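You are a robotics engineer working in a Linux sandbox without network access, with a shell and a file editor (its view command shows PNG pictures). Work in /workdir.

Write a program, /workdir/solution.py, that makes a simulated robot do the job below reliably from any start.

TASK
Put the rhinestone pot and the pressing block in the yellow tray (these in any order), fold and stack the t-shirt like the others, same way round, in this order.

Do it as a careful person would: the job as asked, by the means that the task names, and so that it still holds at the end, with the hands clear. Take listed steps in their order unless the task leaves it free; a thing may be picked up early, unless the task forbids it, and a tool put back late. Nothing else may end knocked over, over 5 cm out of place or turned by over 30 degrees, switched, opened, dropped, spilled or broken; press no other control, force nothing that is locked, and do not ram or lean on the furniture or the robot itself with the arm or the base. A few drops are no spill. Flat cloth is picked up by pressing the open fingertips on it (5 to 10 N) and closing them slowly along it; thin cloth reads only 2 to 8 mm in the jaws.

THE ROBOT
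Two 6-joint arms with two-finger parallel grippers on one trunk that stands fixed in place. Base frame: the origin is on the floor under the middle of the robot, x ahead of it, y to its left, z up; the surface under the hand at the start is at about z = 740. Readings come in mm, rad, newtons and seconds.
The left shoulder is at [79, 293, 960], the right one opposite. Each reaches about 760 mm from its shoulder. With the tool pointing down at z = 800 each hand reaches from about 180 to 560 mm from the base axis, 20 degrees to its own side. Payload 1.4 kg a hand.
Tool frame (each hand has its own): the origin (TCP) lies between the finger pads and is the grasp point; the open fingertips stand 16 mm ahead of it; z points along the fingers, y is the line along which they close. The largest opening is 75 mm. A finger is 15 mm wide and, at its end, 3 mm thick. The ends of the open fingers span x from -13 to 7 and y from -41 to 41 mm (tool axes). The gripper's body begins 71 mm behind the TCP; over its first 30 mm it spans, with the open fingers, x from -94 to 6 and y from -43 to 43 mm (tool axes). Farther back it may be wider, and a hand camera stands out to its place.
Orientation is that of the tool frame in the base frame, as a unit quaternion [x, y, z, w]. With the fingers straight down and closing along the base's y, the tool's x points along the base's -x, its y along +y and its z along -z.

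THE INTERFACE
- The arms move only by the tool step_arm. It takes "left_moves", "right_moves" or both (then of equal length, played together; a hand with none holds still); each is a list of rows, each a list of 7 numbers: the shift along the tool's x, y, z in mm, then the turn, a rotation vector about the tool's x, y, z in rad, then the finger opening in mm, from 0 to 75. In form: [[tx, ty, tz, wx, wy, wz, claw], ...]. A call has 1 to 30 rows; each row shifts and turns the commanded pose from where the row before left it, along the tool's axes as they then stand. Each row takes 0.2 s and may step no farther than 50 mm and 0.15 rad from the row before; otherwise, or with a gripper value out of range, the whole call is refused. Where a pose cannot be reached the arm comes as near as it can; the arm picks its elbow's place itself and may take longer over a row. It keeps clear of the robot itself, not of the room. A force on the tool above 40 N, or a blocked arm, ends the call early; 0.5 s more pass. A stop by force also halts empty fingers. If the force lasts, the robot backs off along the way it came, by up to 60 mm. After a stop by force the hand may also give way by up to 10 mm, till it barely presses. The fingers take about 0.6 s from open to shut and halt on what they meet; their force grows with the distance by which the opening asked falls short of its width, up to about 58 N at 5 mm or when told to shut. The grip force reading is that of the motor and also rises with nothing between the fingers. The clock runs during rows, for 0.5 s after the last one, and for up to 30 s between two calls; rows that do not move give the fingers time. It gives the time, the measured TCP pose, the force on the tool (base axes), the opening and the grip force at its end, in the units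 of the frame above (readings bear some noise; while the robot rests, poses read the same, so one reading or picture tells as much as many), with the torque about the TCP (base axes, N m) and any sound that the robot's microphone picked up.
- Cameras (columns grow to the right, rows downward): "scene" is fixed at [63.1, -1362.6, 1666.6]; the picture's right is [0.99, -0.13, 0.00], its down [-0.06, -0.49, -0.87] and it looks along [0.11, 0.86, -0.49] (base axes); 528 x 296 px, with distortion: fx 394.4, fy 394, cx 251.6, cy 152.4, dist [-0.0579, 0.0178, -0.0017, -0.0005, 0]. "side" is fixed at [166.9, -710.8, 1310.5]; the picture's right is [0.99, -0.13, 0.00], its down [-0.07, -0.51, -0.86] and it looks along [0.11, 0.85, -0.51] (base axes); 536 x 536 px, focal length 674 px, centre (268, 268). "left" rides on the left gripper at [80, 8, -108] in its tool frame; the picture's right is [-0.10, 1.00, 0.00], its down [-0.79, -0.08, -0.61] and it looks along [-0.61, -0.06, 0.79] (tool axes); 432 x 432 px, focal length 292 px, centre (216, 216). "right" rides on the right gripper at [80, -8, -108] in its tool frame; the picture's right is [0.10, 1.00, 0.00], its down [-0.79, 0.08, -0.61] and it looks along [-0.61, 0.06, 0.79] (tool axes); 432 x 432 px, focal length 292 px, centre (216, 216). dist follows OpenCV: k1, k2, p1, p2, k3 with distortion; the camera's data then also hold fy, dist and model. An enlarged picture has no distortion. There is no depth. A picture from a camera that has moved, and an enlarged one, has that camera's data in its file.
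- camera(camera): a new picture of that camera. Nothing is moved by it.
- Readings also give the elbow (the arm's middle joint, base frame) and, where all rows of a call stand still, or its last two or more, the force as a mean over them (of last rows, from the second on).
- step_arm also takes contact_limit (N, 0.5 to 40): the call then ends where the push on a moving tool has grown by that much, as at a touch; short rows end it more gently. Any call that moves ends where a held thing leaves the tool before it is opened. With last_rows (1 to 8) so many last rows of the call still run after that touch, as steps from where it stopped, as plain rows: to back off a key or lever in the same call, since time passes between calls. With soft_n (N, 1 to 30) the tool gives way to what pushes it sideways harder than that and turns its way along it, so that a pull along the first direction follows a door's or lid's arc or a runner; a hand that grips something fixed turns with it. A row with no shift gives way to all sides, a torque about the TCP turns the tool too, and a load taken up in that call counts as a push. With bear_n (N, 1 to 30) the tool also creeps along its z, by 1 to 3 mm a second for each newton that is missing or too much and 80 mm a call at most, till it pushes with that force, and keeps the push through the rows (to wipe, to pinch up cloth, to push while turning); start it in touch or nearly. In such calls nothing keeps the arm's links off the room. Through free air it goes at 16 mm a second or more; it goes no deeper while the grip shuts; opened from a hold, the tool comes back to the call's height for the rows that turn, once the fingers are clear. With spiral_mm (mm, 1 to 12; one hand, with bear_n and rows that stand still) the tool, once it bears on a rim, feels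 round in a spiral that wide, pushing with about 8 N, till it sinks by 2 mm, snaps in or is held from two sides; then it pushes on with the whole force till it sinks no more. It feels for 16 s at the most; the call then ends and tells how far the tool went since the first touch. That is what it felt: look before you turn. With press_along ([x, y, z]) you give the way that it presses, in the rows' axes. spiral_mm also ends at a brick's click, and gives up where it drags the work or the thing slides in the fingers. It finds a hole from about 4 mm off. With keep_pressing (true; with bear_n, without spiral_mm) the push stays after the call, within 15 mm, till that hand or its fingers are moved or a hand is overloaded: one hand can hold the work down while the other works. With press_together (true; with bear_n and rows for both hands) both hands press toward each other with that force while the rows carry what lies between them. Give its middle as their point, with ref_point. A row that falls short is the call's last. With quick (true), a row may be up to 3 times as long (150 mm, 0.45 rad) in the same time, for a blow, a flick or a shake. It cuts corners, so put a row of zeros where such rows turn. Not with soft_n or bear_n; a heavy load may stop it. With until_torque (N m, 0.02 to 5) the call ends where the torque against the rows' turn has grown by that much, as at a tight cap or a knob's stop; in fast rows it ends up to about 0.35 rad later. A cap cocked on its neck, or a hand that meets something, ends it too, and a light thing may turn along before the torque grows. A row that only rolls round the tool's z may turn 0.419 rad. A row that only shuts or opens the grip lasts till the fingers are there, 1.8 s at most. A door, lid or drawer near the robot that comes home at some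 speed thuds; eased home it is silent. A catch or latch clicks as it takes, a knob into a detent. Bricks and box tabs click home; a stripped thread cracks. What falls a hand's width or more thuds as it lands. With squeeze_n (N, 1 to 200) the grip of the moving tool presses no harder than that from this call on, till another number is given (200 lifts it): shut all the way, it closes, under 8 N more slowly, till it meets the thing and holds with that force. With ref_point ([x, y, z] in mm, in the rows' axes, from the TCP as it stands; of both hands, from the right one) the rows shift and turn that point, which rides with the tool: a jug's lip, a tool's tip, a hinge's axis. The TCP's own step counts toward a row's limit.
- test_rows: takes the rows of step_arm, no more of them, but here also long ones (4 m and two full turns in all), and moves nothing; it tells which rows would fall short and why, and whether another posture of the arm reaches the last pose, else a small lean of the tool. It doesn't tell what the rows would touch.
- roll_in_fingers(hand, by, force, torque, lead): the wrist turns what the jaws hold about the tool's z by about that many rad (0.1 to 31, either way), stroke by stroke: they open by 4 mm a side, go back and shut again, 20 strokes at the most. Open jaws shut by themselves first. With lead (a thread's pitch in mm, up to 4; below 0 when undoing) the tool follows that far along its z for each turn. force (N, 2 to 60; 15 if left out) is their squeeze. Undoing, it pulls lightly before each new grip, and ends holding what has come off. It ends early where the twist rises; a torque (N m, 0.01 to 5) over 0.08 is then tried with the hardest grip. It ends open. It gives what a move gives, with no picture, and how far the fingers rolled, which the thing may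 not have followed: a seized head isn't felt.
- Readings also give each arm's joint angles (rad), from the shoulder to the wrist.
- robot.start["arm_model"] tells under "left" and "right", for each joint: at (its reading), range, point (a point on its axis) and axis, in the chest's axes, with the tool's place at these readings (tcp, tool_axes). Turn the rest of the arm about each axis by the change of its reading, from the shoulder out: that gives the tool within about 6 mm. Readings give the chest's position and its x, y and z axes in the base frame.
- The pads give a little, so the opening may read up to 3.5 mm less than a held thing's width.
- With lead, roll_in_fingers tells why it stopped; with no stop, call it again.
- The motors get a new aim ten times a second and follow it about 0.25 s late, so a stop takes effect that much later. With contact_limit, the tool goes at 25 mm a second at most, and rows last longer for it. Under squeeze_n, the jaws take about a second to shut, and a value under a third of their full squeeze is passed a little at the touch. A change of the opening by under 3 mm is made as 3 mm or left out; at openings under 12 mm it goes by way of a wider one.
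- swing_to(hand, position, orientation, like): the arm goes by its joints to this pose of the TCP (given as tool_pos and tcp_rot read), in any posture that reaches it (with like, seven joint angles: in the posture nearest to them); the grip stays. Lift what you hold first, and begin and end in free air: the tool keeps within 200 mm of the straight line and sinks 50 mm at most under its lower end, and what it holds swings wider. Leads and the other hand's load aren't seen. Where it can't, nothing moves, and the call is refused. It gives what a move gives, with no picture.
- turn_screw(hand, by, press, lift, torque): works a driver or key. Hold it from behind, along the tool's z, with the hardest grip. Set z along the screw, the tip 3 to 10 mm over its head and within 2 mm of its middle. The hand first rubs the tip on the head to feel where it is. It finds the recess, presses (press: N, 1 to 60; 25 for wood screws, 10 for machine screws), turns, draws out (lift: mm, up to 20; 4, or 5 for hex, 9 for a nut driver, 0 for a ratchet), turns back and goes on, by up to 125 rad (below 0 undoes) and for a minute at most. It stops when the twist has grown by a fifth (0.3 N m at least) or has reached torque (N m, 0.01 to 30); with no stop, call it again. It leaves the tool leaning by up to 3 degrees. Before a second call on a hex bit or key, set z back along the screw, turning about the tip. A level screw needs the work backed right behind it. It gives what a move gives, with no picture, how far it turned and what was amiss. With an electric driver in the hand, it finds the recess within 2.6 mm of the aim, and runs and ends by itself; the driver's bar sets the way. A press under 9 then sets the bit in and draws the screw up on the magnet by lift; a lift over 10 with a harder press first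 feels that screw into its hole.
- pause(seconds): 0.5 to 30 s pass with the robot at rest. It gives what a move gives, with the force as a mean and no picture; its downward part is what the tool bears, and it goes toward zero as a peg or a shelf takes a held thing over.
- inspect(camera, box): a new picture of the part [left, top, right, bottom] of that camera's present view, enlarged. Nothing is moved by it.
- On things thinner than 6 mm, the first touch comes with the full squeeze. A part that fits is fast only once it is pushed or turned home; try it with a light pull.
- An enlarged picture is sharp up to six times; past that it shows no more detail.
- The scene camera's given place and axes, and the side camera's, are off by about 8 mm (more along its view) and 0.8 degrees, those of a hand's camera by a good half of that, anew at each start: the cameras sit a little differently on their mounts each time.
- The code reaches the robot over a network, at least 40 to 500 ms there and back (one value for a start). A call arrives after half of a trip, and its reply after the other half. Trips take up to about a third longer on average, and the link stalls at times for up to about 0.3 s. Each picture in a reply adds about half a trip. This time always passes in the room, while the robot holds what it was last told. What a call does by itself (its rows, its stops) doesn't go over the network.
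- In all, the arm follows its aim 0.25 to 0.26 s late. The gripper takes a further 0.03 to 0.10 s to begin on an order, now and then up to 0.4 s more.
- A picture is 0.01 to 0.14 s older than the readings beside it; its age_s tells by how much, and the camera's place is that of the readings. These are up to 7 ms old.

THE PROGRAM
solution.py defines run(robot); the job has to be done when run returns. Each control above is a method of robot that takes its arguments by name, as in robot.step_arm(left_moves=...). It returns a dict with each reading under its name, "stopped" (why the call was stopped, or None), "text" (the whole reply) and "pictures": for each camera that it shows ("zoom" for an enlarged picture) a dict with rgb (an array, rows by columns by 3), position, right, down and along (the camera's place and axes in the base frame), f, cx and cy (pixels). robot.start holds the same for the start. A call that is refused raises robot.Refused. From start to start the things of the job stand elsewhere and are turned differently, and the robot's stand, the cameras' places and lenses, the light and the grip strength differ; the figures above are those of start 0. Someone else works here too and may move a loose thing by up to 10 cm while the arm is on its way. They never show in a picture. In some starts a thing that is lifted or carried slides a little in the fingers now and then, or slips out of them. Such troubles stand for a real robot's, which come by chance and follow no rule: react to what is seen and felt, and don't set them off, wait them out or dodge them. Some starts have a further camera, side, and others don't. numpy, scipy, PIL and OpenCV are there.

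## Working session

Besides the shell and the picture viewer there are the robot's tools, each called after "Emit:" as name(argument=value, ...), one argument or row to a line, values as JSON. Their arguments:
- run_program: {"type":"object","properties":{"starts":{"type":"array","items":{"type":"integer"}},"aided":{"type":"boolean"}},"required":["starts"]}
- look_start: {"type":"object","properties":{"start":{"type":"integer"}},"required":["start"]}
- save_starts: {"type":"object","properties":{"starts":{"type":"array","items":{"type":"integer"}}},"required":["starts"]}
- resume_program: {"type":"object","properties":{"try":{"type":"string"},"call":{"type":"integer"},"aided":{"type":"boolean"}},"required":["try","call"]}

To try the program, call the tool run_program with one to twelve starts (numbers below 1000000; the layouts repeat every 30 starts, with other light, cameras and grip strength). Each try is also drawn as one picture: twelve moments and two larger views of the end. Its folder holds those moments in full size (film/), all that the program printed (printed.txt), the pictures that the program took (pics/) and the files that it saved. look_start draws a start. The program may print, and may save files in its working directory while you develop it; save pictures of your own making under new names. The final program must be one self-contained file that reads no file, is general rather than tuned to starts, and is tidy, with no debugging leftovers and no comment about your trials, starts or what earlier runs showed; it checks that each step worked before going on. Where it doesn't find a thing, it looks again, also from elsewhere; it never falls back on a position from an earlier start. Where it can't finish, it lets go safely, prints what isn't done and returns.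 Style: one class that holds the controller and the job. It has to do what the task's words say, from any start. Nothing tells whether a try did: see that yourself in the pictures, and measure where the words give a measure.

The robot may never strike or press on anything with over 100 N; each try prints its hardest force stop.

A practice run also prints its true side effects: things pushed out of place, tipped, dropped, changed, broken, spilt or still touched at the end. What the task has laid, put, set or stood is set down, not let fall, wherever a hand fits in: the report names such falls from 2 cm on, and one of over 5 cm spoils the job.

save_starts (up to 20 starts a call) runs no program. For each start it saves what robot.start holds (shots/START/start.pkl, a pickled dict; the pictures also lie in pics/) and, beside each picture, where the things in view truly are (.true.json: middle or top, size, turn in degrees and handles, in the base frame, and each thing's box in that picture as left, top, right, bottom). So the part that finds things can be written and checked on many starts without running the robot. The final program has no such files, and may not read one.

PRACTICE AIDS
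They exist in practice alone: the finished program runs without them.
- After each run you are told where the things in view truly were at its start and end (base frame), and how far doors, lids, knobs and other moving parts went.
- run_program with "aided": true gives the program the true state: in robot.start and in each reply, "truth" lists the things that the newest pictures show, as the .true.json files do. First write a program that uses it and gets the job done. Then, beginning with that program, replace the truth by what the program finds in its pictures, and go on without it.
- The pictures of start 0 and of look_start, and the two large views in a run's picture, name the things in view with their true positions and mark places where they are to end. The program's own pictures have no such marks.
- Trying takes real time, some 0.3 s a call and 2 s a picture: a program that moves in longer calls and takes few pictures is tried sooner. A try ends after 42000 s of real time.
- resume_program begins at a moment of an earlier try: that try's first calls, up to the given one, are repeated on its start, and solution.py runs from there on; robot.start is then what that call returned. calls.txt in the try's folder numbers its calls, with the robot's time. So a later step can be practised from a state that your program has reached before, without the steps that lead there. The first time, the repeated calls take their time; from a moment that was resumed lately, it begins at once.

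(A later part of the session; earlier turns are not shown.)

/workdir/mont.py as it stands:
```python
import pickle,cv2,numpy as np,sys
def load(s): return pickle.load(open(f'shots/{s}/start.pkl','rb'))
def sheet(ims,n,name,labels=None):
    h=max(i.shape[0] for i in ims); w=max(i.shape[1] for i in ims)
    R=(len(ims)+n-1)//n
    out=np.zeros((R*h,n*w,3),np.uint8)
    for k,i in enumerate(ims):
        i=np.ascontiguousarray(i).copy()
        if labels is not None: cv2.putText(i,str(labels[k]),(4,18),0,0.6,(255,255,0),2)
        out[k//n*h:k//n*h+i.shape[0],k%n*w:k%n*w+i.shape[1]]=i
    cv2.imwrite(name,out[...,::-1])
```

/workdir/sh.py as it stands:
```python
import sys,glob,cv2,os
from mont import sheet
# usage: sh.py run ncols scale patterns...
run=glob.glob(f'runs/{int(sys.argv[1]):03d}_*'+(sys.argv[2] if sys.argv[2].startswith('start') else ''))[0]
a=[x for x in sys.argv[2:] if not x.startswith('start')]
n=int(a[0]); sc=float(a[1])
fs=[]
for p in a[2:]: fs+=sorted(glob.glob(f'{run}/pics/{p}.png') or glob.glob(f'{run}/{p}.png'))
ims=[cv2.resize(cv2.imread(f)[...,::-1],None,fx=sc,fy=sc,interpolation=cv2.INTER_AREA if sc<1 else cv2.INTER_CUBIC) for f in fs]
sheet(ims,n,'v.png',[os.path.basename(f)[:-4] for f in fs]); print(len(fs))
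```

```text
truly, at the start (base frame, mm): rhinestone pot middle [507.0, 419.0, 756.0], turned -152.0 degrees; yellow tray top [587.0, 268.0, 744.0], turned -90.0 degrees; pressing block middle [425.0, 195.0, 753.0], turned -82.0 degrees; teal t-shirt middle [543.0, -70.0, 742.0], its own corners (two of the hem, then the upper outer ends) [[312.0, -237.0, 742.0], [312.0, 96.0, 742.0], [658.0, 182.0, 743.0], [658.0, -322.0, 743.0]], the middle of its top edge [746.0, -70.0, 742.0], 100% lying open; yellow tray middle [587.0, 268.0, 752.0], turned -90.0 degrees
truly, at the end (base frame, mm): rhinestone pot middle [507.0, 419.0, 756.0], turned -152.0 degrees; yellow tray top [587.0, 268.0, 744.0], turned -90.0 degrees; pressing block middle [425.0, 195.0, 753.0], turned -82.0 degrees; teal t-shirt middle [543.0, -70.0, 742.0], its own corners (two of the hem, then the upper outer ends) [[312.0, -237.0, 742.0], [312.0, 96.0, 742.0], [658.0, 182.0, 743.0], [658.0, -322.0, 743.0]], the middle of its top edge [746.0, -70.0, 742.0], 100% lying open; folded teal t-shirt middle [470.0, -454.0, 771.0], turned -66.0 degrees; folded teal t-shirt middle [483.0, -458.0, 750.0], turned -69.0 degrees; yellow tray middle [587.0, 268.0, 752.0], turned -90.0 degrees
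84.5] err[  1.8 -90.8 -15.5] rot[-0.7  0.9 -3.7] F[-2.7, -0.1, -0.7] w75.0 g0.1 stop=None pics=[]
[11s c12.8] d left p[379.9 259.6 892.6] err[-0.1 69.6 -7.4] rot[-0.7 -0.7  3.4] F[-0.3, 0.2, 0.3] w75.0 g0.1 stop=None pics=[]
[11s c12.8] d right p[ 386.6 -351.9  892.3] err[  6.6 -81.9  -7.7] rot[ 0.6 -0.9 -0.9] F[-0.7, 0.8, 0.3] w75.0 g0.0 stop=None pics=[]
[12s c13.9] d left p[382.  258.4 891.8] err[ 2.  68.4 -8.2] rot[-0.8 -1.3  5.2] F[0.6, 0.4, -0.9] w75.0 g0.0 stop=None pics=[]
[12s c13.9] d right p[ 387.7 -352.4  891.8] err[  7.7 -82.4  -8.2] rot[ 0.2 -1.1 -1.9] F[-0.1, 0.8, 0.7] w75.0 g0.0 stop=None pics=[]
[13s c16.0] e left p[525.9 273.1 833.7] err[-14.1  83.1 -16.3] rot[0.  2.4 6.6] F[-2.8, 0.5, -0.3] w75.0 g0.0 stop=None pics=[]
[13s c16.0] e right p[ 531.1 -360.2  833.2] err[ -8.9 -90.2 -16.8] rot[-0.1  2.3 -3.6] F[-2.0, 0.7, -1.2] w75.0 g0.1 stop=None pics=[]
[14s c17.0] e left p[533.7 273.2 836.5] err[ -6.3  83.2 -13.5] rot[0.1 0.6 6.2] F[-0.9, 0.2, 0.0] w75.0 g0.0 stop=None pics=[]
[14s c17.0] e right p[ 537.9 -360.2  836.3] err[ -2.1 -90.2 -13.7] rot[-0.1  0.6 -3.1] F[-1.7, 0.6, -0.1] w75.0 g0.0 stop=None pics=[]
[17s c20.3] f left p[387.3 235.  880.1] err[  7.3  65.  -19.9] rot[-1.  -0.7  7.2] F[0.7, 0.0, 0.1] w75.0 g0.1 stop=None pics=[]
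[17s c20.3] f right p[ 389.8 -353.8  880.4] err[  9.8 -83.8 -19.6] rot[ 0.9 -0.7 -4.8] F[1.6, -0.7, 0.2] w75.0 g0.0 stop=None pics=[]
[18s c21.3] f left p[385.5 236.7 880.6] err[  5.5  66.7 -19.4] rot[-0.6 -0.1  6.4] F[1.8, -0.4, -0.1] w75.0 g0.1 stop=None pics=[]
[18s c21.3] f right p[ 388.7 -355.   880.1] err[  8.7 -85.  -19.9] rot[ 0.6 -0.4 -3.6] F[2.2, 0.3, -0.1] w75.0 g0.0 stop=None pics=[]
[21s c26.1] g left p[400.1 239.1 880.6] err[  0.1  69.1 -19.4] rot[-0.3  0.8  2.4] F[1.9, 0.1, 0.1] w75.0 g0.0 stop=None pics=[]
[21s c26.1] g right p[ 405.  -352.2  881.8] err[  5.  -82.2 -18.2] rot[0.7 0.3 0.3] F[2.0, -0.2, -0.2] w75.0 g0.1 stop=None pics=[]
[22s c27.1] g left p[401.8 238.1 880.5] err[  1.8  68.1 -19.5] rot[-0.2  0.7  4.9] F[1.4, -0.2, 0.2] w75.0 g0.1 stop=None pics=[]
[22s c27.1] g right p[ 406.  -351.3  881.4] err[  6.  -81.3 -18.6] rot[ 0.7  0.4 -2.2] F[1.7, -1.0, 0.3] w75.0 g0.1 stop=None pics=[]
{'name': 'folded teal t-shirt', 'centre': [470.0, -454.0, 771.0], 'size': [189.0, 229.0, 21.0], 'yaw': -66.0, 'tilt': 0, 'foot_top_z': [761.0, 782.0]}
{'name': 'folded teal t-shirt', 'centre': [483.0, -458.0, 750.0], 'size': [189.0, 229.0, 21.0], 'yaw': -69.0, 'tilt': 0, 'foot_top_z': [738.0, 762.0]}

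start 7: the program ran to its end; ended at 24 s after 31 calls; force stops 0; side effects: none; picture: runs/005_start7/film.png
truly, at the start (base frame, mm): rhinestone pot middle [365.0, 263.0, 756.0], turned 100.0 degrees; yellow tray top [587.0, 168.0, 744.0], turned -90.0 degrees; pressing block middle [417.0, 172.0, 753.0], turned 12.0 degrees; teal t-shirt middle [543.0, -170.0, 742.0], its own corners (two of the hem, then the upper outer ends) [[312.0, -337.0, 742.0], [312.0, -4.0, 742.0], [658.0, 82.0, 743.0], [658.0, -422.0, 743.0]], the middle of its top edge [746.0, -170.0, 742.0], 100% lying open; yellow tray middle [587.0, 168.0, 752.0], turned -90.0 degrees
truly, at the end (base frame, mm): rhinestone pot middle [365.0, 263.0, 756.0], turned 100.0 degrees; yellow tray top [587.0, 168.0, 744.0], turned -90.0 degrees; pressing block middle [417.0, 172.0, 753.0], turned 12.0 degrees; teal t-shirt middle [543.0, -170.0, 742.0], its own corners (two of the hem, then the upper outer ends) [[312.0, -337.0, 742.0], [312.0, -4.0, 742.0], [658.0, 82.0, 743.0], [658.0, -422.0, 743.0]], the middle of its top edge [746.0, -170.0, 742.0], 100% lying open; folded teal t-shirt middle [474.0, -576.0, 771.0], turned -68.0 degrees; folded teal t-shirt middle [487.0, -578.0, 750.0], turned -71.0 degrees; yellow tray middle [587.0, 168.0, 752.0], turned -90.0 degrees
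 -90.4 -15.3] rot[-0.7  0.6 -4. ] F[-2.8, -0.2, -0.4] w74.9 g0.0 stop=None pics=[]
[10s c10.9] d left p[387.5 160.6 889.2] err[  7.5  70.6 -10.8] rot[-0.3  0.2  3. ] F[-1.0, -1.1, -0.3] w74.9 g0.2 stop=None pics=[]
[10s c10.9] d right p[ 378.2 -449.8  888.6] err[ -1.8 -79.8 -11.4] rot[ 0.7 -0.5 -1.6] F[-1.5, -1.1, -0.9] w74.9 g0.0 stop=None pics=[]
[11s c11.9] d left p[387.3 158.3 888.6] err[  7.3  68.3 -11.4] rot[-0.2  0.3  5.5] F[-0.7, 0.8, -0.9] w74.9 g0.1 stop=None pics=[]
[11s c11.9] d right p[ 377.8 -451.8  888.3] err[ -2.2 -81.8 -11.7] rot[ 0.5 -0.6 -2.3] F[-0.7, 0.4, 0.3] w74.9 g0.0 stop=None pics=[]
[12s c13.6] e left p[536.8 170.9 836. ] err[ -3.2  80.9 -14. ] rot[-0.2  2.5  6.3] F[-2.2, 0.3, -0.4] w74.9 g0.0 stop=None pics=[]
[12s c13.6] e right p[ 527.9 -461.9  835.8] err[-12.1 -91.9 -14.2] rot[ 0.1  2.3 -4.2] F[-1.5, 2.2, 0.6] w74.9 g0.1 stop=None pics=[]
[13s c14.5] e left p[542.8 169.9 838.5] err[  2.8  79.9 -11.5] rot[-0.4  1.1  5.7] F[-1.8, 0.7, 0.6] w74.9 g0.1 stop=None pics=[]
[13s c14.5] e right p[ 534.5 -463.3  839.6] err[ -5.5 -93.3 -10.4] rot[-0.1  0.7 -4. ] F[-2.2, 0.6, 0.5] w74.9 g0.0 stop=None pics=[]
[16s c17.4] f left p[397.5 133.5 876.2] err[ 17.5  63.5 -23.8] rot[-0.3 -0.2  7.4] F[2.0, -1.4, -0.9] w74.9 g0.1 stop=None pics=[]
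[16s c17.4] f right p[ 385.3 -454.9  879.1] err[  5.3 -84.9 -20.9] rot[ 0.8 -0.6 -5.1] F[1.6, -1.1, -1.3] w74.9 g0.2 stop=None pics=[]
[16s c18.4] f left p[396.2 134.5 876.6] err[ 16.2  64.5 -23.4] rot[0.1 0.1 6.6] F[1.2, -0.3, -0.5] w74.9 g0.0 stop=None pics=[]
[16s c18.4] f right p[ 385.5 -455.6  879.3] err[  5.5 -85.6 -20.7] rot[ 0.5 -0.5 -4.1] F[1.2, -1.3, 0.5] w74.9 g0.1 stop=None pics=[]
[20s c22.8] g left p[409.  136.9 879. ] err[  9.   66.9 -21. ] rot[0.6 1.3 2.5] F[2.0, -0.7, -0.2] w74.9 g0.0 stop=None pics=[]
[20s c22.8] g right p[ 404.6 -456.   887.6] err[  4.6 -86.  -12.4] rot[-0.4 -1.4  0.3] F[-0.1, 0.0, -0.3] w74.9 g0.1 stop=None pics=[]
[21s c23.8] g left p[411.3 135.9 878.4] err[ 11.3  65.9 -21.6] rot[0.5 1.2 4.7] F[2.2, -1.4, -0.3] w74.9 g0.0 stop=None pics=[]
[21s c23.8] g right p[ 405.6 -455.9  887.4] err[  5.6 -85.9 -12.6] rot[-0.3 -1.4 -1.9] F[-0.3, 0.0, 0.5] w74.9 g0.0 stop=None pics=[]
{'name': 'folded teal t-shirt', 'centre': [474.0, -576.0, 771.0], 'size': [189.0, 229.0, 21.0], 'yaw': -68.0, 'tilt': 0, 'foot_top_z': [761.0, 782.0]}
{'name': 'folded teal t-shirt', 'centre': [487.0, -578.0, 750.0], 'size': [189.0, 229.0, 21.0], 'yaw': -71.0, 'tilt': 0, 'foot_top_z': [738.0, 762.0]}

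start 8: the program ran to its end; ended at 31 s after 31 calls; force stops 0; side effects: none; picture: runs/005_start8/film.png
truly, at the start (base frame, mm): rhinestone pot middle [320.0, 276.0, 756.0], turned 80.0 degrees; yellow tray top [537.0, 268.0, 744.0], turned -90.0 degrees; pressing block middle [296.0, 143.0, 753.0], turned -69.0 degrees; teal t-shirt middle [493.0, -70.0, 742.0], its own corners (two of the hem, then the upper outer ends) [[262.0, -237.0, 742.0], [262.0, 96.0, 742.0], [608.0, 182.0, 743.0], [608.0, -322.0, 743.0]], the middle of its top edge [696.0, -70.0, 742.0], 100% lying open; yellow tray middle [537.0, 268.0, 752.0], turned -90.0 degrees
truly, at the end (base frame, mm): rhinestone pot middle [320.0, 276.0, 756.0], turned 80.0 degrees; yellow tray top [537.0, 268.0, 744.0], turned -90.0 degrees; pressing block middle [296.0, 143.0, 753.0], turned -69.0 degrees; teal t-shirt middle [493.0, -70.0, 742.0], its own corners (two of the hem, then the upper outer ends) [[262.0, -237.0, 742.0], [262.0, 96.0, 742.0], [608.0, 182.0, 743.0], [608.0, -322.0, 743.0]], the middle of its top edge [696.0, -70.0, 742.0], 100% lying open; yellow tray middle [537.0, 268.0, 752.0], turned -90.0 degrees; folded teal t-shirt middle [534.0, -466.0, 771.0], turned -66.0 degrees; folded teal t-shirt middle [547.0, -470.0, 750.0], turned -68.0 degrees
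1.  -88.6 -16.3] rot[-0.5  0.6 -3.7] F[-2.7, -1.3, -0.1] w75.0 g0.0 stop=None pics=[]
[13s c14.3] d left p[379.9 256.4 889.7] err[ -0.1  66.4 -10.3] rot[-0.8 -0.7  4.4] F[0.2, 0.2, 1.0] w75.0 g0.0 stop=None pics=[]
[13s c14.3] d right p[ 388.5 -351.2  892.5] err[  8.5 -81.2  -7.5] rot[ 0.5 -1.3 -1.3] F[-0.1, 0.6, 0.2] w75.0 g0.1 stop=None pics=[]
[14s c15.5] d left p[380.7 255.9 889.5] err[  0.7  65.9 -10.5] rot[-0.8 -0.8  5.5] F[0.1, -0.4, 0.1] w75.0 g0.2 stop=None pics=[]
[14s c15.5] d right p[ 389.3 -351.2  892.2] err[  9.3 -81.2  -7.8] rot[ 0.3 -1.4 -1.9] F[1.0, 0.3, 0.4] w75.0 g0.0 stop=None pics=[]
[16s c17.8] e left p[521.3 269.7 835.6] err[-18.7  79.7 -14.4] rot[-0.   3.5  6.8] F[-1.7, -0.2, -0.3] w75.0 g0.0 stop=None pics=[]
[16s c17.8] e right p[ 526.6 -358.5  830.3] err[-13.4 -88.5 -19.7] rot[-0.2  3.6 -4.2] F[-1.5, 0.8, -0.5] w75.0 g0.0 stop=None pics=[]
[17s c18.9] e left p[533.4 269.8 839.7] err[ -6.6  79.8 -10.3] rot[0.1 0.8 6. ] F[-2.0, -0.8, 0.9] w75.0 g0.1 stop=None pics=[]
[17s c18.9] e right p[ 538.7 -359.1  834.3] err[ -1.3 -89.1 -15.7] rot[-0.1  0.7 -3.5] F[-1.7, 0.4, -0.4] w75.0 g0.0 stop=None pics=[]
[19s c22.4] f left p[389.5 231.3 878.2] err[  9.5  61.3 -21.8] rot[-1.2 -0.7  8. ] F[0.0, -0.2, -0.9] w75.0 g0.0 stop=None pics=[]
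[19s c22.4] f right p[ 392.8 -352.8  879.1] err[ 12.8 -82.8 -20.9] rot[ 1.1 -0.8 -5.4] F[1.9, 0.7, 0.0] w75.0 g0.0 stop=None pics=[]
[20s c23.5] f left p[386.4 233.8 878.6] err[  6.4  63.8 -21.4] rot[-0.4  0.2  6.7] F[2.3, 0.7, 0.8] w75.0 g0.1 stop=None pics=[]
[20s c23.5] f right p[ 390.8 -354.5  879.4] err[ 10.8 -84.5 -20.6] rot[ 0.6 -0.2 -3.6] F[1.5, -0.8, -1.0] w75.0 g0.0 stop=None pics=[]
[24s c28.9] g left p[401.6 234.1 878.5] err[  1.6  64.1 -21.5] rot[-0.3  1.2  3.5] F[2.0, -0.1, 0.2] w75.0 g0.1 stop=None pics=[]
[24s c28.9] g right p[ 408.6 -352.2  883. ] err[  8.6 -82.2 -17. ] rot[ 0.6 -0.2 -0.8] F[1.7, -0.8, -0.3] w75.0 g0.1 stop=None pics=[]
[25s c30.0] g left p[402.5 234.2 878.1] err[  2.5  64.2 -21.9] rot[-0.3  1.2  4.6] F[2.5, -0.5, 0.1] w75.0 g0.1 stop=None pics=[]
[25s c30.0] g right p[ 408.5 -351.6  882.4] err[  8.5 -81.6 -17.6] rot[ 0.5 -0.  -1.8] F[1.1, 0.2, 0.0] w75.0 g0.0 stop=None pics=[]
{'name': 'folded teal t-shirt', 'centre': [534.0, -466.0, 771.0], 'size': [189.0, 229.0, 21.0], 'yaw': -66.0, 'tilt': 0, 'foot_top_z': [761.0, 782.0]}
{'name': 'folded teal t-shirt', 'centre': [547.0, -470.0, 750.0], 'size': [189.0, 229.0, 21.0], 'yaw': -68.0, 'tilt': 0, 'foot_top_z': [738.0, 762.0]}

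start 9: the program ran to its end; ended at 36 s after 31 calls; force stops 0; side effects: none; picture: runs/005_start9/film.png
truly, at the start (base frame, mm): rhinestone pot middle [311.0, 150.0, 756.0], turned -5.0 degrees; yellow tray top [537.0, 218.0, 744.0], turned -90.0 degrees; pressing block middle [297.0, 248.0, 753.0], turned -101.0 degrees; teal t-shirt middle [493.0, -120.0, 742.0], its own corners (two of the hem, then the upper outer ends) [[262.0, -287.0, 742.0], [262.0, 46.0, 742.0], [608.0, 132.0, 743.0], [608.0, -372.0, 743.0]], the middle of its top edge [696.0, -120.0, 742.0], 100% lying open; yellow tray middle [537.0, 218.0, 752.0], turned -90.0 degrees
truly, at the end (base frame, mm): rhinestone pot middle [311.0, 150.0, 756.0], turned -5.0 degrees; yellow tray top [537.0, 218.0, 744.0], turned -90.0 degrees; pressing block middle [297.0, 248.0, 753.0], turned -101.0 degrees; teal t-shirt middle [493.0, -120.0, 742.0], its own corners (two of the hem, then the upper outer ends) [[262.0, -287.0, 742.0], [262.0, 46.0, 742.0], [608.0, 132.0, 743.0], [608.0, -372.0, 743.0]], the middle of its top edge [696.0, -120.0, 742.0], 100% lying open; folded teal t-shirt middle [393.0, -489.0, 771.0], turned -88.0 degrees; folded teal t-shirt middle [404.0, -496.0, 750.0], turned -90.0 degrees; yellow tray middle [537.0, 218.0, 752.0], turned -90.0 degrees
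983.7] err[ -1.1 -90.1 -16.3] rot[-0.5  0.8 -3.8] F[-1.5, 0.0, 0.0] w75.1 g0.1 stop=None pics=[]
[13s c16.3] d left p[387.7 205.5 893.9] err[ 7.7 65.5 -6.1] rot[-0.8 -0.6  3.1] F[0.2, 0.2, 0.6] w75.1 g0.0 stop=None pics=[]
[13s c16.3] d right p[ 384.8 -401.8  894. ] err[  4.8 -81.8  -6. ] rot[ 0.7 -1.1 -1.3] F[0.1, 0.0, 0.3] w75.1 g0.2 stop=None pics=[]
[14s c17.6] d left p[388.7 203.8 893.2] err[ 8.7 63.8 -6.8] rot[-0.8 -0.8  5.3] F[0.5, 0.4, 0.1] w75.1 g0.0 stop=None pics=[]
[14s c17.6] d right p[ 385.1 -403.4  893.5] err[  5.1 -83.4  -6.5] rot[ 0.2 -1.1 -2.2] F[-0.6, -0.3, 0.4] w75.1 g0.1 stop=None pics=[]
[16s c20.5] e left p[524.4 218.1 835.8] err[-15.6  78.1 -14.2] rot[-0.3  3.4  6.8] F[-1.9, 0.1, 0.2] w75.1 g0.0 stop=None pics=[]
[16s c20.5] e right p[ 521.9 -413.2  833.8] err[-18.1 -93.2 -16.2] rot[ 0.1  3.6 -4.8] F[-1.7, 0.7, -0.7] w75.1 g0.1 stop=None pics=[]
[17s c21.7] e left p[536.8 217.1 840.4] err[-3.2 77.1 -9.6] rot[-0.5  0.6  5.8] F[-1.8, 0.5, 0.6] w75.1 g0.0 stop=None pics=[]
[17s c21.7] e right p[ 533.5 -414.   837.4] err[ -6.5 -94.  -12.6] rot[ 0.   0.8 -4.2] F[-2.2, 0.8, -0.5] w75.1 g0.2 stop=None pics=[]
[20s c25.7] f left p[393.9 179.6 879. ] err[ 13.9  59.6 -21. ] rot[-1.  -0.2  7.2] F[1.8, -0.6, 0.2] w75.1 g0.1 stop=None pics=[]
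[20s c25.7] f right p[ 388.4 -403.1  878.5] err[  8.4 -83.1 -21.5] rot[ 1.  -0.5 -4.8] F[2.4, 0.1, 0.8] w75.1 g0.1 stop=None pics=[]
[21s c26.9] f left p[392.2 181.7 879.5] err[ 12.2  61.7 -20.5] rot[-0.5  0.3  6.6] F[2.0, 0.3, -0.7] w75.1 g0.1 stop=None pics=[]
[21s c26.9] f right p[ 388.4 -404.   878.5] err[  8.4 -84.  -21.5] rot[ 0.7 -0.5 -3.8] F[0.8, -0.7, 0.2] w75.1 g0.1 stop=None pics=[]
[25s c32.5] g left p[404.3 183.  879.9] err[  4.3  63.  -20.1] rot[-0.2  1.2  2.4] F[1.7, -0.3, 0.2] w75.1 g0.2 stop=None pics=[]
[25s c32.5] g right p[ 405.7 -403.6  886. ] err[  5.7 -83.6 -14. ] rot[-0.  -0.9  0.2] F[0.1, 0.3, 0.6] w75.1 g0.1 stop=None pics=[]
[26s c33.7] g left p[406.2 182.4 879.8] err[  6.2  62.4 -20.2] rot[-0.2  1.2  4.7] F[1.2, -0.2, 0.4] w75.1 g0.1 stop=None pics=[]
[26s c33.7] g right p[ 407.2 -402.9  885.9] err[  7.2 -82.9 -14.1] rot[ 0.1 -1.  -2.1] F[1.6, -1.1, 0.3] w75.1 g0.0 stop=None pics=[]
{'name': 'folded teal t-shirt', 'centre': [393.0, -489.0, 771.0], 'size': [189.0, 229.0, 21.0], 'yaw': -88.0, 'tilt': 0, 'foot_top_z': [761.0, 782.0]}
{'name': 'folded teal t-shirt', 'centre': [404.0, -496.0, 750.0], 'size': [189.0, 229.0, 21.0], 'yaw': -90.0, 'tilt': 0, 'foot_top_z': [738.0, 762.0]}

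start 10: the program ran to its end; ended at 23 s after 31 calls; force stops 0; side effects: none; picture: runs/005_start10/film.png
truly, at the start (base frame, mm): rhinestone pot middle [259.0, 252.0, 756.0], turned -107.0 degrees; yellow tray top [487.0, 218.0, 744.0], turned -90.0 degrees; pressing block middle [323.0, 155.0, 753.0], turned 10.0 degrees; teal t-shirt middle [443.0, -120.0, 742.0], its own corners (two of the hem, then the upper outer ends) [[212.0, -287.0, 742.0], [212.0, 46.0, 742.0], [558.0, 132.0, 743.0], [558.0, -372.0, 743.0]], the middle of its top edge [646.0, -120.0, 742.0], 100% lying open; yellow tray middle [487.0, 218.0, 752.0], turned -90.0 degrees
truly, at the end (base frame, mm): rhinestone pot middle [259.0, 252.0, 756.0], turned -107.0 degrees; yellow tray top [487.0, 218.0, 744.0], turned -90.0 degrees; pressing block middle [323.0, 155.0, 753.0], turned 10.0 degrees; teal t-shirt middle [443.0, -120.0, 742.0], its own corners (two of the hem, then the upper outer ends) [[212.0, -287.0, 742.0], [212.0, 46.0, 742.0], [558.0, 132.0, 743.0], [558.0, -372.0, 743.0]], the middle of its top edge [646.0, -120.0, 742.0], 100% lying open; yellow tray middle [487.0, 218.0, 752.0], turned -90.0 degrees; folded teal t-shirt middle [455.0, -500.0, 771.0], turned -86.0 degrees; folded teal t-shirt middle [469.0, -504.0, 750.0], turned -88.0 degrees
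.3 -78.5 -14.4] rot[-0.8  0.5 -3.5] F[-1.9, -0.1, -1.3] w75.1 g0.2 stop=None pics=[]
[11s c10.8] d left p[389.2 206.3 892. ] err[ 9.2 66.3 -8. ] rot[-0.8 -1.   4.1] F[1.1, -0.2, 0.6] w75.1 g0.0 stop=None pics=[]
[11s c10.8] d right p[ 386.7 -390.9  891.1] err[  6.7 -70.9  -8.9] rot[ 0.5 -1.1 -1.4] F[0.1, 0.1, 0.8] w75.1 g0.1 stop=None pics=[]
[11s c11.8] d left p[389.5 205.2 891.9] err[ 9.5 65.2 -8.1] rot[-0.8 -1.   5. ] F[-0.6, -0.5, 0.5] w75.1 g0.0 stop=None pics=[]
[11s c11.8] d right p[ 387.1 -390.9  890.9] err[  7.1 -70.9  -9.1] rot[ 0.3 -1.1 -1.8] F[-0.2, 0.0, 1.0] w75.1 g0.1 stop=None pics=[]
[13s c13.3] e left p[527.2 222.2 834.9] err[-12.8  82.2 -15.1] rot[-0.6  3.4  6.6] F[-0.9, 0.8, -0.1] w75.1 g0.0 stop=None pics=[]
[13s c13.3] e right p[ 523.  -403.3  834.7] err[-17.  -83.3 -15.3] rot[-0.3  3.5 -4.5] F[-1.3, 1.0, -0.5] w75.1 g0.0 stop=None pics=[]
[13s c14.2] e left p[538.8 221.3 838.3] err[ -1.2  81.3 -11.7] rot[-0.7  0.6  5.8] F[-2.6, 0.2, -0.2] w75.1 g0.1 stop=None pics=[]
[13s c14.2] e right p[ 535.6 -403.3  838.3] err[ -4.4 -83.3 -11.7] rot[-0.3  0.4 -3.7] F[-1.5, 0.4, -0.7] w75.1 g0.0 stop=None pics=[]
[16s c16.9] f left p[395.5 181.6 879.8] err[ 15.5  61.6 -20.2] rot[-1.3 -0.8  7.9] F[1.7, -0.1, -0.8] w75.1 g0.0 stop=None pics=[]
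[16s c16.9] f right p[ 387.8 -391.8  879.8] err[  7.8 -71.8 -20.2] rot[ 1.4 -1.1 -5.4] F[0.6, -0.4, 0.2] w75.1 g0.0 stop=None pics=[]
[17s c17.9] f left p[392.3 184.2 880.5] err[ 12.3  64.2 -19.5] rot[-0.5 -0.   6.5] F[1.3, -0.3, -0.4] w75.1 g0.0 stop=None pics=[]
[17s c17.9] f right p[ 386.4 -392.8  879.9] err[  6.4 -72.8 -20.1] rot[ 0.7 -0.5 -3.5] F[1.4, -0.2, -0.5] w75.1 g0.0 stop=None pics=[]
[20s c22.2] g left p[406.1 185.8 878.9] err[  6.1  65.8 -21.1] rot[-0.2  1.   2.7] F[1.9, -0.2, 0.3] w75.1 g0.1 stop=None pics=[]
[20s c22.2] g right p[ 406.  -391.4  885.5] err[  6.  -71.4 -14.5] rot[ 0.4 -0.6  0.4] F[2.3, -0.2, -0.3] w75.1 g0.1 stop=None pics=[]
[21s c23.2] g left p[407.8 185.5 878.7] err[  7.8  65.5 -21.3] rot[-0.1  1.1  4.6] F[1.8, 0.5, -0.2] w75.1 g0.0 stop=None pics=[]
[21s c23.2] g right p[ 406.6 -390.4  885.3] err[  6.6 -70.4 -14.7] rot[ 0.5 -0.5 -1.5] F[0.9, 0.7, 0.2] w75.1 g0.1 stop=None pics=[]
{'name': 'folded teal t-shirt', 'centre': [455.0, -500.0, 771.0], 'size': [189.0, 229.0, 21.0], 'yaw': -86.0, 'tilt': 0, 'foot_top_z': [761.0, 782.0]}
{'name': 'folded teal t-shirt', 'centre': [469.0, -504.0, 750.0], 'size': [189.0, 229.0, 21.0], 'yaw': -88.0, 'tilt': 0, 'foot_top_z': [738.0, 762.0]}

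start 11: the program ran to its end; ended at 25 s after 31 calls; force stops 0; side effects: none; picture: runs/005_start11/film.png
truly, at the start (base frame, mm): rhinestone pot middle [362.0, 352.0, 756.0], turned 91.0 degrees; yellow tray top [522.0, 317.0, 744.0], turned -93.0 degrees; pressing block middle [364.0, 262.0, 753.0], turned -109.0 degrees; teal t-shirt middle [543.0, -70.0, 742.0], its own corners (two of the hem, then the upper outer ends) [[312.0, -237.0, 742.0], [312.0, 96.0, 742.0], [658.0, 182.0, 743.0], [658.0, -322.0, 743.0]], the middle of its top edge [746.0, -70.0, 742.0], 100% lying open; yellow tray middle [522.0, 317.0, 752.0], turned -93.0 degrees
truly, at the end (base frame, mm): rhinestone pot middle [362.0, 352.0, 756.0], turned 91.0 degrees; yellow tray top [522.0, 317.0, 744.0], turned -93.0 degrees; pressing block middle [364.0, 262.0, 753.0], turned -109.0 degrees; teal t-shirt middle [543.0, -70.0, 742.0], its own corners (two of the hem, then the upper outer ends) [[312.0, -237.0, 742.0], [312.0, 96.0, 742.0], [658.0, 182.0, 743.0], [658.0, -322.0, 743.0]], the middle of its top edge [746.0, -70.0, 742.0], 100% lying open; folded teal t-shirt middle [478.0, -443.0, 771.0], turned -83.0 degrees; folded teal t-shirt middle [492.0, -445.0, 750.0], turned -86.0 degrees; yellow tray middle [522.0, 317.0, 752.0], turned -93.0 degrees
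err[  0.9 -90.7 -14.5] rot[-0.7  0.8 -3.7] F[-0.5, -0.5, -0.8] w75.1 g0.0 stop=None pics=[]
[11s c11.8] d left p[382.  254.9 893.1] err[ 2.  64.9 -6.9] rot[-0.8 -0.6  3.4] F[0.8, 0.6, 1.0] w75.1 g0.1 stop=None pics=[]
[11s c11.8] d right p[ 386.  -354.1  891.9] err[  6.  -84.1  -8.1] rot[ 0.6 -1.1 -1. ] F[0.3, -0.7, -0.1] w75.1 g0.1 stop=None pics=[]
[12s c12.8] d left p[383.8 253.4 892.3] err[ 3.8 63.4 -7.7] rot[-0.7 -1.   5.2] F[-0.4, 0.1, 0.6] w75.1 g0.1 stop=None pics=[]
[12s c12.8] d right p[ 387.3 -354.6  891.3] err[  7.3 -84.6  -8.7] rot[ 0.2 -1.4 -2.2] F[0.1, 0.1, 0.8] w75.1 g0.0 stop=None pics=[]
[14s c14.5] e left p[520.6 266.1 832.5] err[-19.4  76.1 -17.5] rot[0.1 3.6 6.9] F[-0.9, -0.4, 0.9] w75.1 g0.1 stop=None pics=[]
[14s c14.5] e right p[ 527.  -363.7  832.2] err[-13.  -93.7 -17.8] rot[-0.3  3.5 -4.1] F[-1.6, 0.4, -0.5] w75.1 g0.0 stop=None pics=[]
[14s c15.5] e left p[533.  266.2 837. ] err[ -7.   76.2 -13. ] rot[0.1 0.8 6. ] F[-2.4, 0.1, 0.2] w75.1 g0.0 stop=None pics=[]
[14s c15.5] e right p[ 538.8 -364.4  836.3] err[ -1.2 -94.4 -13.7] rot[-0.3  0.7 -3.3] F[-1.5, 0.2, 0.0] w75.1 g0.1 stop=None pics=[]
[17s c18.4] f left p[390.4 230.  878.1] err[ 10.4  60.  -21.9] rot[-1.3 -0.6  7.8] F[1.0, -0.1, -0.2] w75.1 g0.1 stop=None pics=[]
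[17s c18.4] f right p[ 391.4 -355.8  881.4] err[ 11.4 -85.8 -18.6] rot[ 1.2 -0.9 -5.4] F[2.3, -0.5, 0.1] w75.1 g0.0 stop=None pics=[]
[18s c19.4] f left p[387.7 232.6 878.6] err[  7.7  62.6 -21.4] rot[-0.7  0.1  6.3] F[0.8, 0.3, -0.8] w75.1 g0.0 stop=None pics=[]
[18s c19.4] f right p[ 389.5 -357.3  881.3] err[  9.5 -87.3 -18.7] rot[ 0.5 -0.3 -3.8] F[1.7, -0.2, 0.2] w75.1 g0.1 stop=None pics=[]
[21s c23.9] g left p[401.2 234.1 879.8] err[  1.2  64.1 -20.2] rot[-0.2  1.3  3.6] F[1.2, -0.6, -0.4] w75.1 g0.1 stop=None pics=[]
[21s c23.9] g right p[ 407.9 -356.   885.4] err[  7.9 -86.  -14.6] rot[ 0.3 -0.6 -0.8] F[1.0, -0.7, -0.1] w75.1 g0.1 stop=None pics=[]
[22s c24.9] g left p[401.9 233.9 879.6] err[  1.9  63.9 -20.4] rot[-0.2  1.3  4.7] F[1.4, -1.2, -0.1] w75.1 g0.1 stop=None pics=[]
[22s c24.9] g right p[ 407.1 -355.4  884.3] err[  7.1 -85.4 -15.7] rot[ 0.4 -0.2 -2. ] F[1.8, -0.6, -0.2] w75.1 g0.1 stop=None pics=[]
{'name': 'folded teal t-shirt', 'centre': [478.0, -443.0, 771.0], 'size': [189.0, 229.0, 21.0], 'yaw': -83.0, 'tilt': 0, 'foot_top_z': [761.0, 782.0]}
{'name': 'folded teal t-shirt', 'centre': [492.0, -445.0, 750.0], 'size': [189.0, 229.0, 21.0], 'yaw': -86.0, 'tilt': 0, 'foot_top_z': [738.0, 762.0]}
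```

```bash
cd /workdir; head -12 runs/005_start3/printed.txt | cut -c1-170; python3 - <<'E'
import pickle
for n in ('01_left','02_right','05_left','07_left'):
    r=pickle.load(open(f'runs/005_start3/{n}.pkl','rb'))
    print(n,r['left_joint angles'],r['right_joint angles'])
print(r['text'][-600:])
E
python3 sh.py 5 start3 5 0.7 '0*_left' '0*_right'
```

```text
[2s c3.1] a left p[ 293.5  396.7 1000.2] err[-6.5 -3.3  0.2] rot[0.5 1.1 0.2] F[-1.7, -0.5, -1.6] w75.0 g0.0 stop=None pics=[]
[2s c3.1] a right p[ 330.7 -501.2 1001.7] err[ 0.7 -1.2  1.7] rot[-1.3 -1.4 -2.2] F[-0.4, 0.7, -0.2] w75.0 g0.1 stop=None pics=[]
[3s c4.2] a left p[293.7 398.  999.8] err[-6.3 -2.  -0.2] rot[ 0.5  1.  -0. ] F[-1.8, 0.1, -1.0] w75.0 g0.1 stop=None pics=[]
[3s c4.2] a right p[ 325.8 -501.7 1002.4] err[-4.2 -1.7  2.4] rot[-0.6 -0.3 -0.7] F[-1.4, 1.3, -1.5] w75.0 g0.1 stop=None pics=[]
[6s c7.6] b left p[ 301.2  256.5 1029.8] err[  1.2  56.5 -20.2] rot[-0.  -0.1  5.1] F[-1.0, -0.3, -1.5] w75.0 g0.0 stop=None pics=[]
[6s c7.6] b right p[ 315.  -300.5 1032.5] err[ 15.  -80.5 -17.5] rot[ 0.1 -0.7 -1.7] F[1.8, -0.4, 1.7] w75.0 g0.0 stop=None pics=[]
[7s c8.8] b left p[ 300.5  256.  1030. ] err[  0.5  56.  -20. ] rot[ 0.  -0.   5.4] F[-0.9, 1.3, -1.1] w75.0 g0.0 stop=None pics=[]
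[7s c8.8] b right p[ 314.8 -300.  1032.4] err[ 14.8 -80.  -17.6] rot[-0.1 -0.7 -2.3] F[2.2, -0.2, 0.9] w75.0 g0.1 stop=None pics=[]
[9s c11.1] c left p[405.7 268.2 983.5] err[-14.3  68.2 -16.5] rot[1.  2.2 7. ] F[-1.3, 0.6, -0.8] w75.0 g0.0 stop=None pics=[]
[9s c11.1] c right p[ 417.2 -291.   984.3] err[ -2.8 -91.  -15.7] rot[-0.7  2.3 -5.4] F[-0.6, 0.4, -1.3] w75.0 g0.0 stop=None pics=[]
[10s c12.2] c left p[413.4 267.3 983.6] err[ -6.6  67.3 -16.4] rot[0.6 0.7 6. ] F[-0.9, -0.7, -1.1] w75.0 g0.0 stop=None pics=[]
[10s c12.2] c right p[ 423.4 -290.1  984.6] err[  3.4 -90.1 -15.4] rot[-0.3  0.9 -3.8] F[-1.8, -0.3, -0.7] w75.0 g0.1 stop=None pics=[]
16Traceback (most recent call last):
  File "<stdin>", line 4, in <module>
KeyError: 'left_joint angles'
```

View /workdir/v.png

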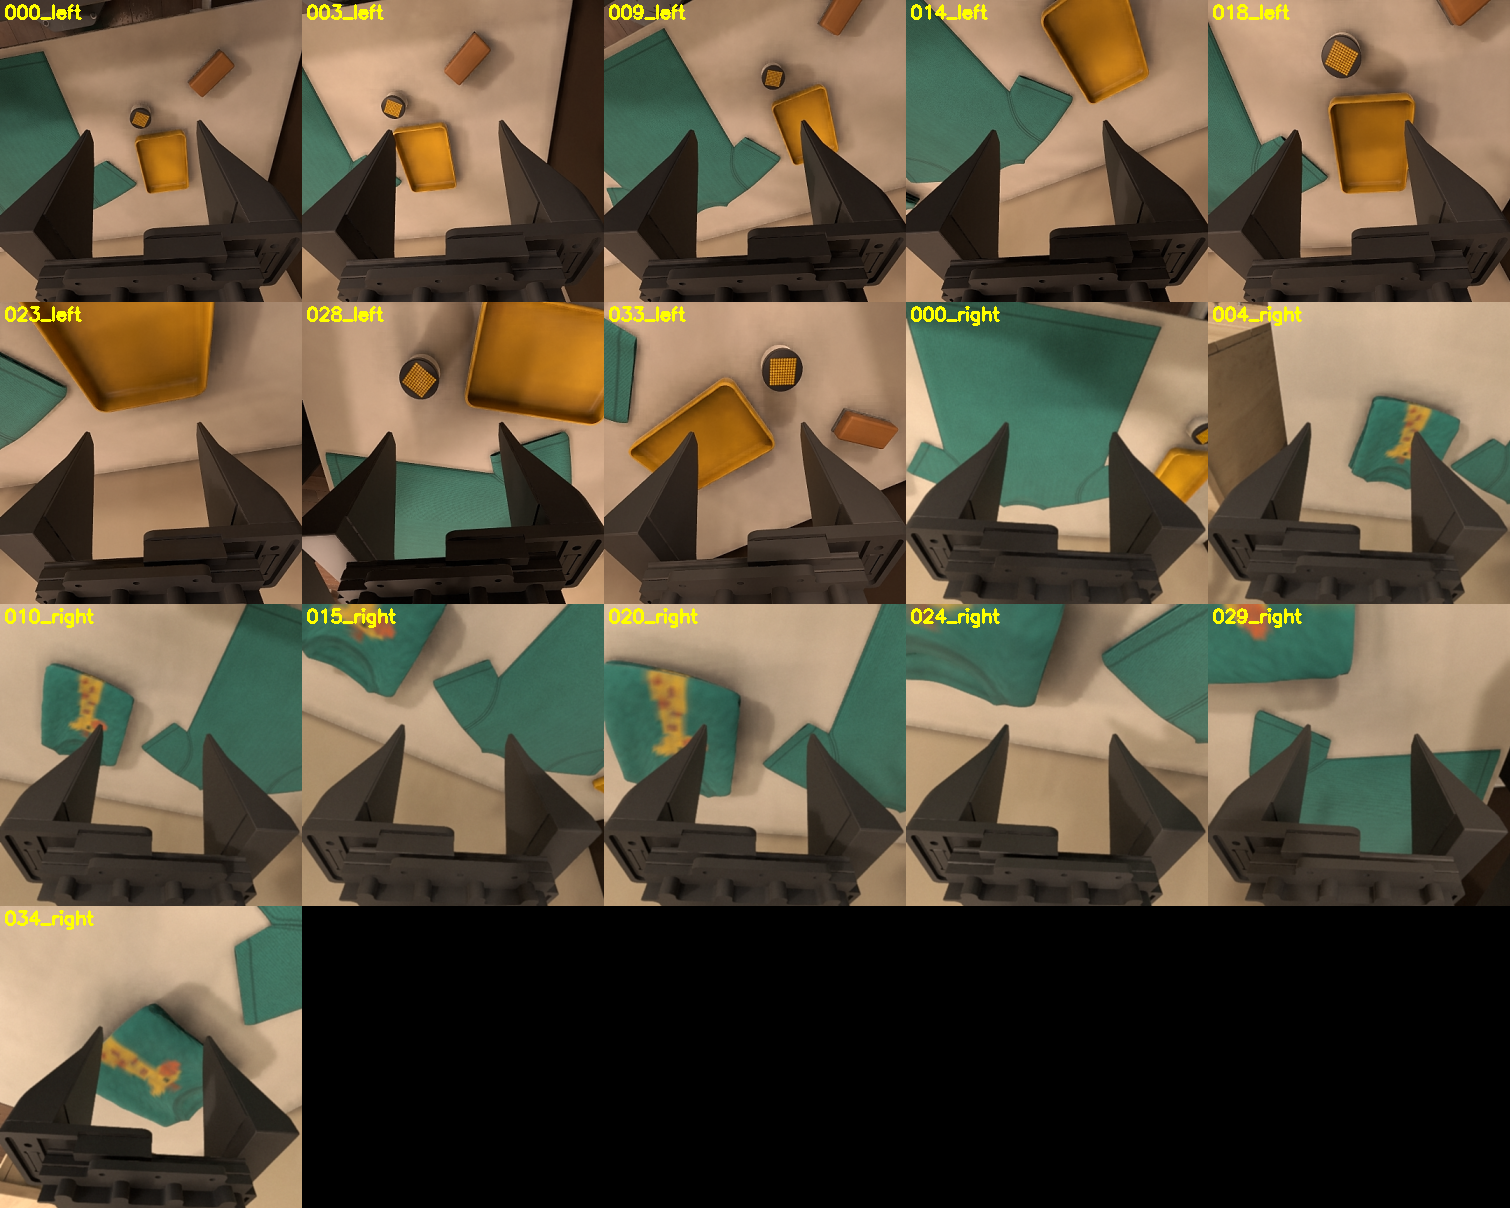

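```bash
cd /workdir; cat > vis.py <<'E'
import numpy as np,cv2,json,glob,pickle
def loadpic(f):
    c=json.load(open(f[:-4]+'.json')); c={k:(np.array(v,float) if isinstance(v,list) else v) for k,v in c.items()}
    c['rgb']=cv2.imread(f)[...,::-1].copy(); return c
def proj(c,P):
    Q=(P-c['position'])@np.array([c['right'],c['down'],c['along']]).T
    z=np.where(Q[...,2]>1,Q[...,2],np.nan); x=Q[...,0]/z;y=Q[...,1]/z
    if 'dist' in c:
        k1,k2,p1,p2,k3=c['dist'];r=x*x+y*y;g=1+r*(k1+r*(k2+r*k3))
        x,y=x*g+2*p1*x*y+p2*(r+2*x*x),y*g+p1*(r+2*y*y)+2*p2*x*y
    return np.stack([c['cx']+c['f']*x,c['cy']+c.get('fy',c['f'])*y],-1)
def topdown(c,z=744,x=(150,850),y=(-750,500),s=1.):
    X,Y=np.meshgrid(np.arange(x[1],x[0],-s),np.arange(y[1],y[0],-s),indexing='ij')
    uv=np.nan_to_num(proj(c,np.stack([X,Y,X*0+z],-1)),nan=-9).astype(np.float32)-.5
    return cv2.remap(c['rgb'],uv[...,0],uv[...,1],cv2.INTER_LINEAR)
E
python3 - <<'E'
from vis import *
from mont import sheet
r=pickle.load(open('runs/005_start3/01_left.pkl','rb')); print(r.keys(), r['text'])
ims=[]
for s,cx,cy in ((3,443,-20),(7,543,-170)):
    c=loadpic(f'runs/005_start{s}/pics/006_side.png')
    im=topdown(c,x=(cx-280,cx+280),y=(cy-290,cy+290),s=.7)
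    for u,v in ((0,166.5),(0,-166.5),(346,252),(346,-252),(434,0)):
        cv2.circle(im,(int((290-v)/.7),int((280+231-u)/.7)),3,(255,0,0),-1)
    ims.append(im)
sheet(ims,2,'v.png')
E
```

```text
dict_keys(['stopped', 'text', 'taken', 'truth', 'pictures']) taken
```

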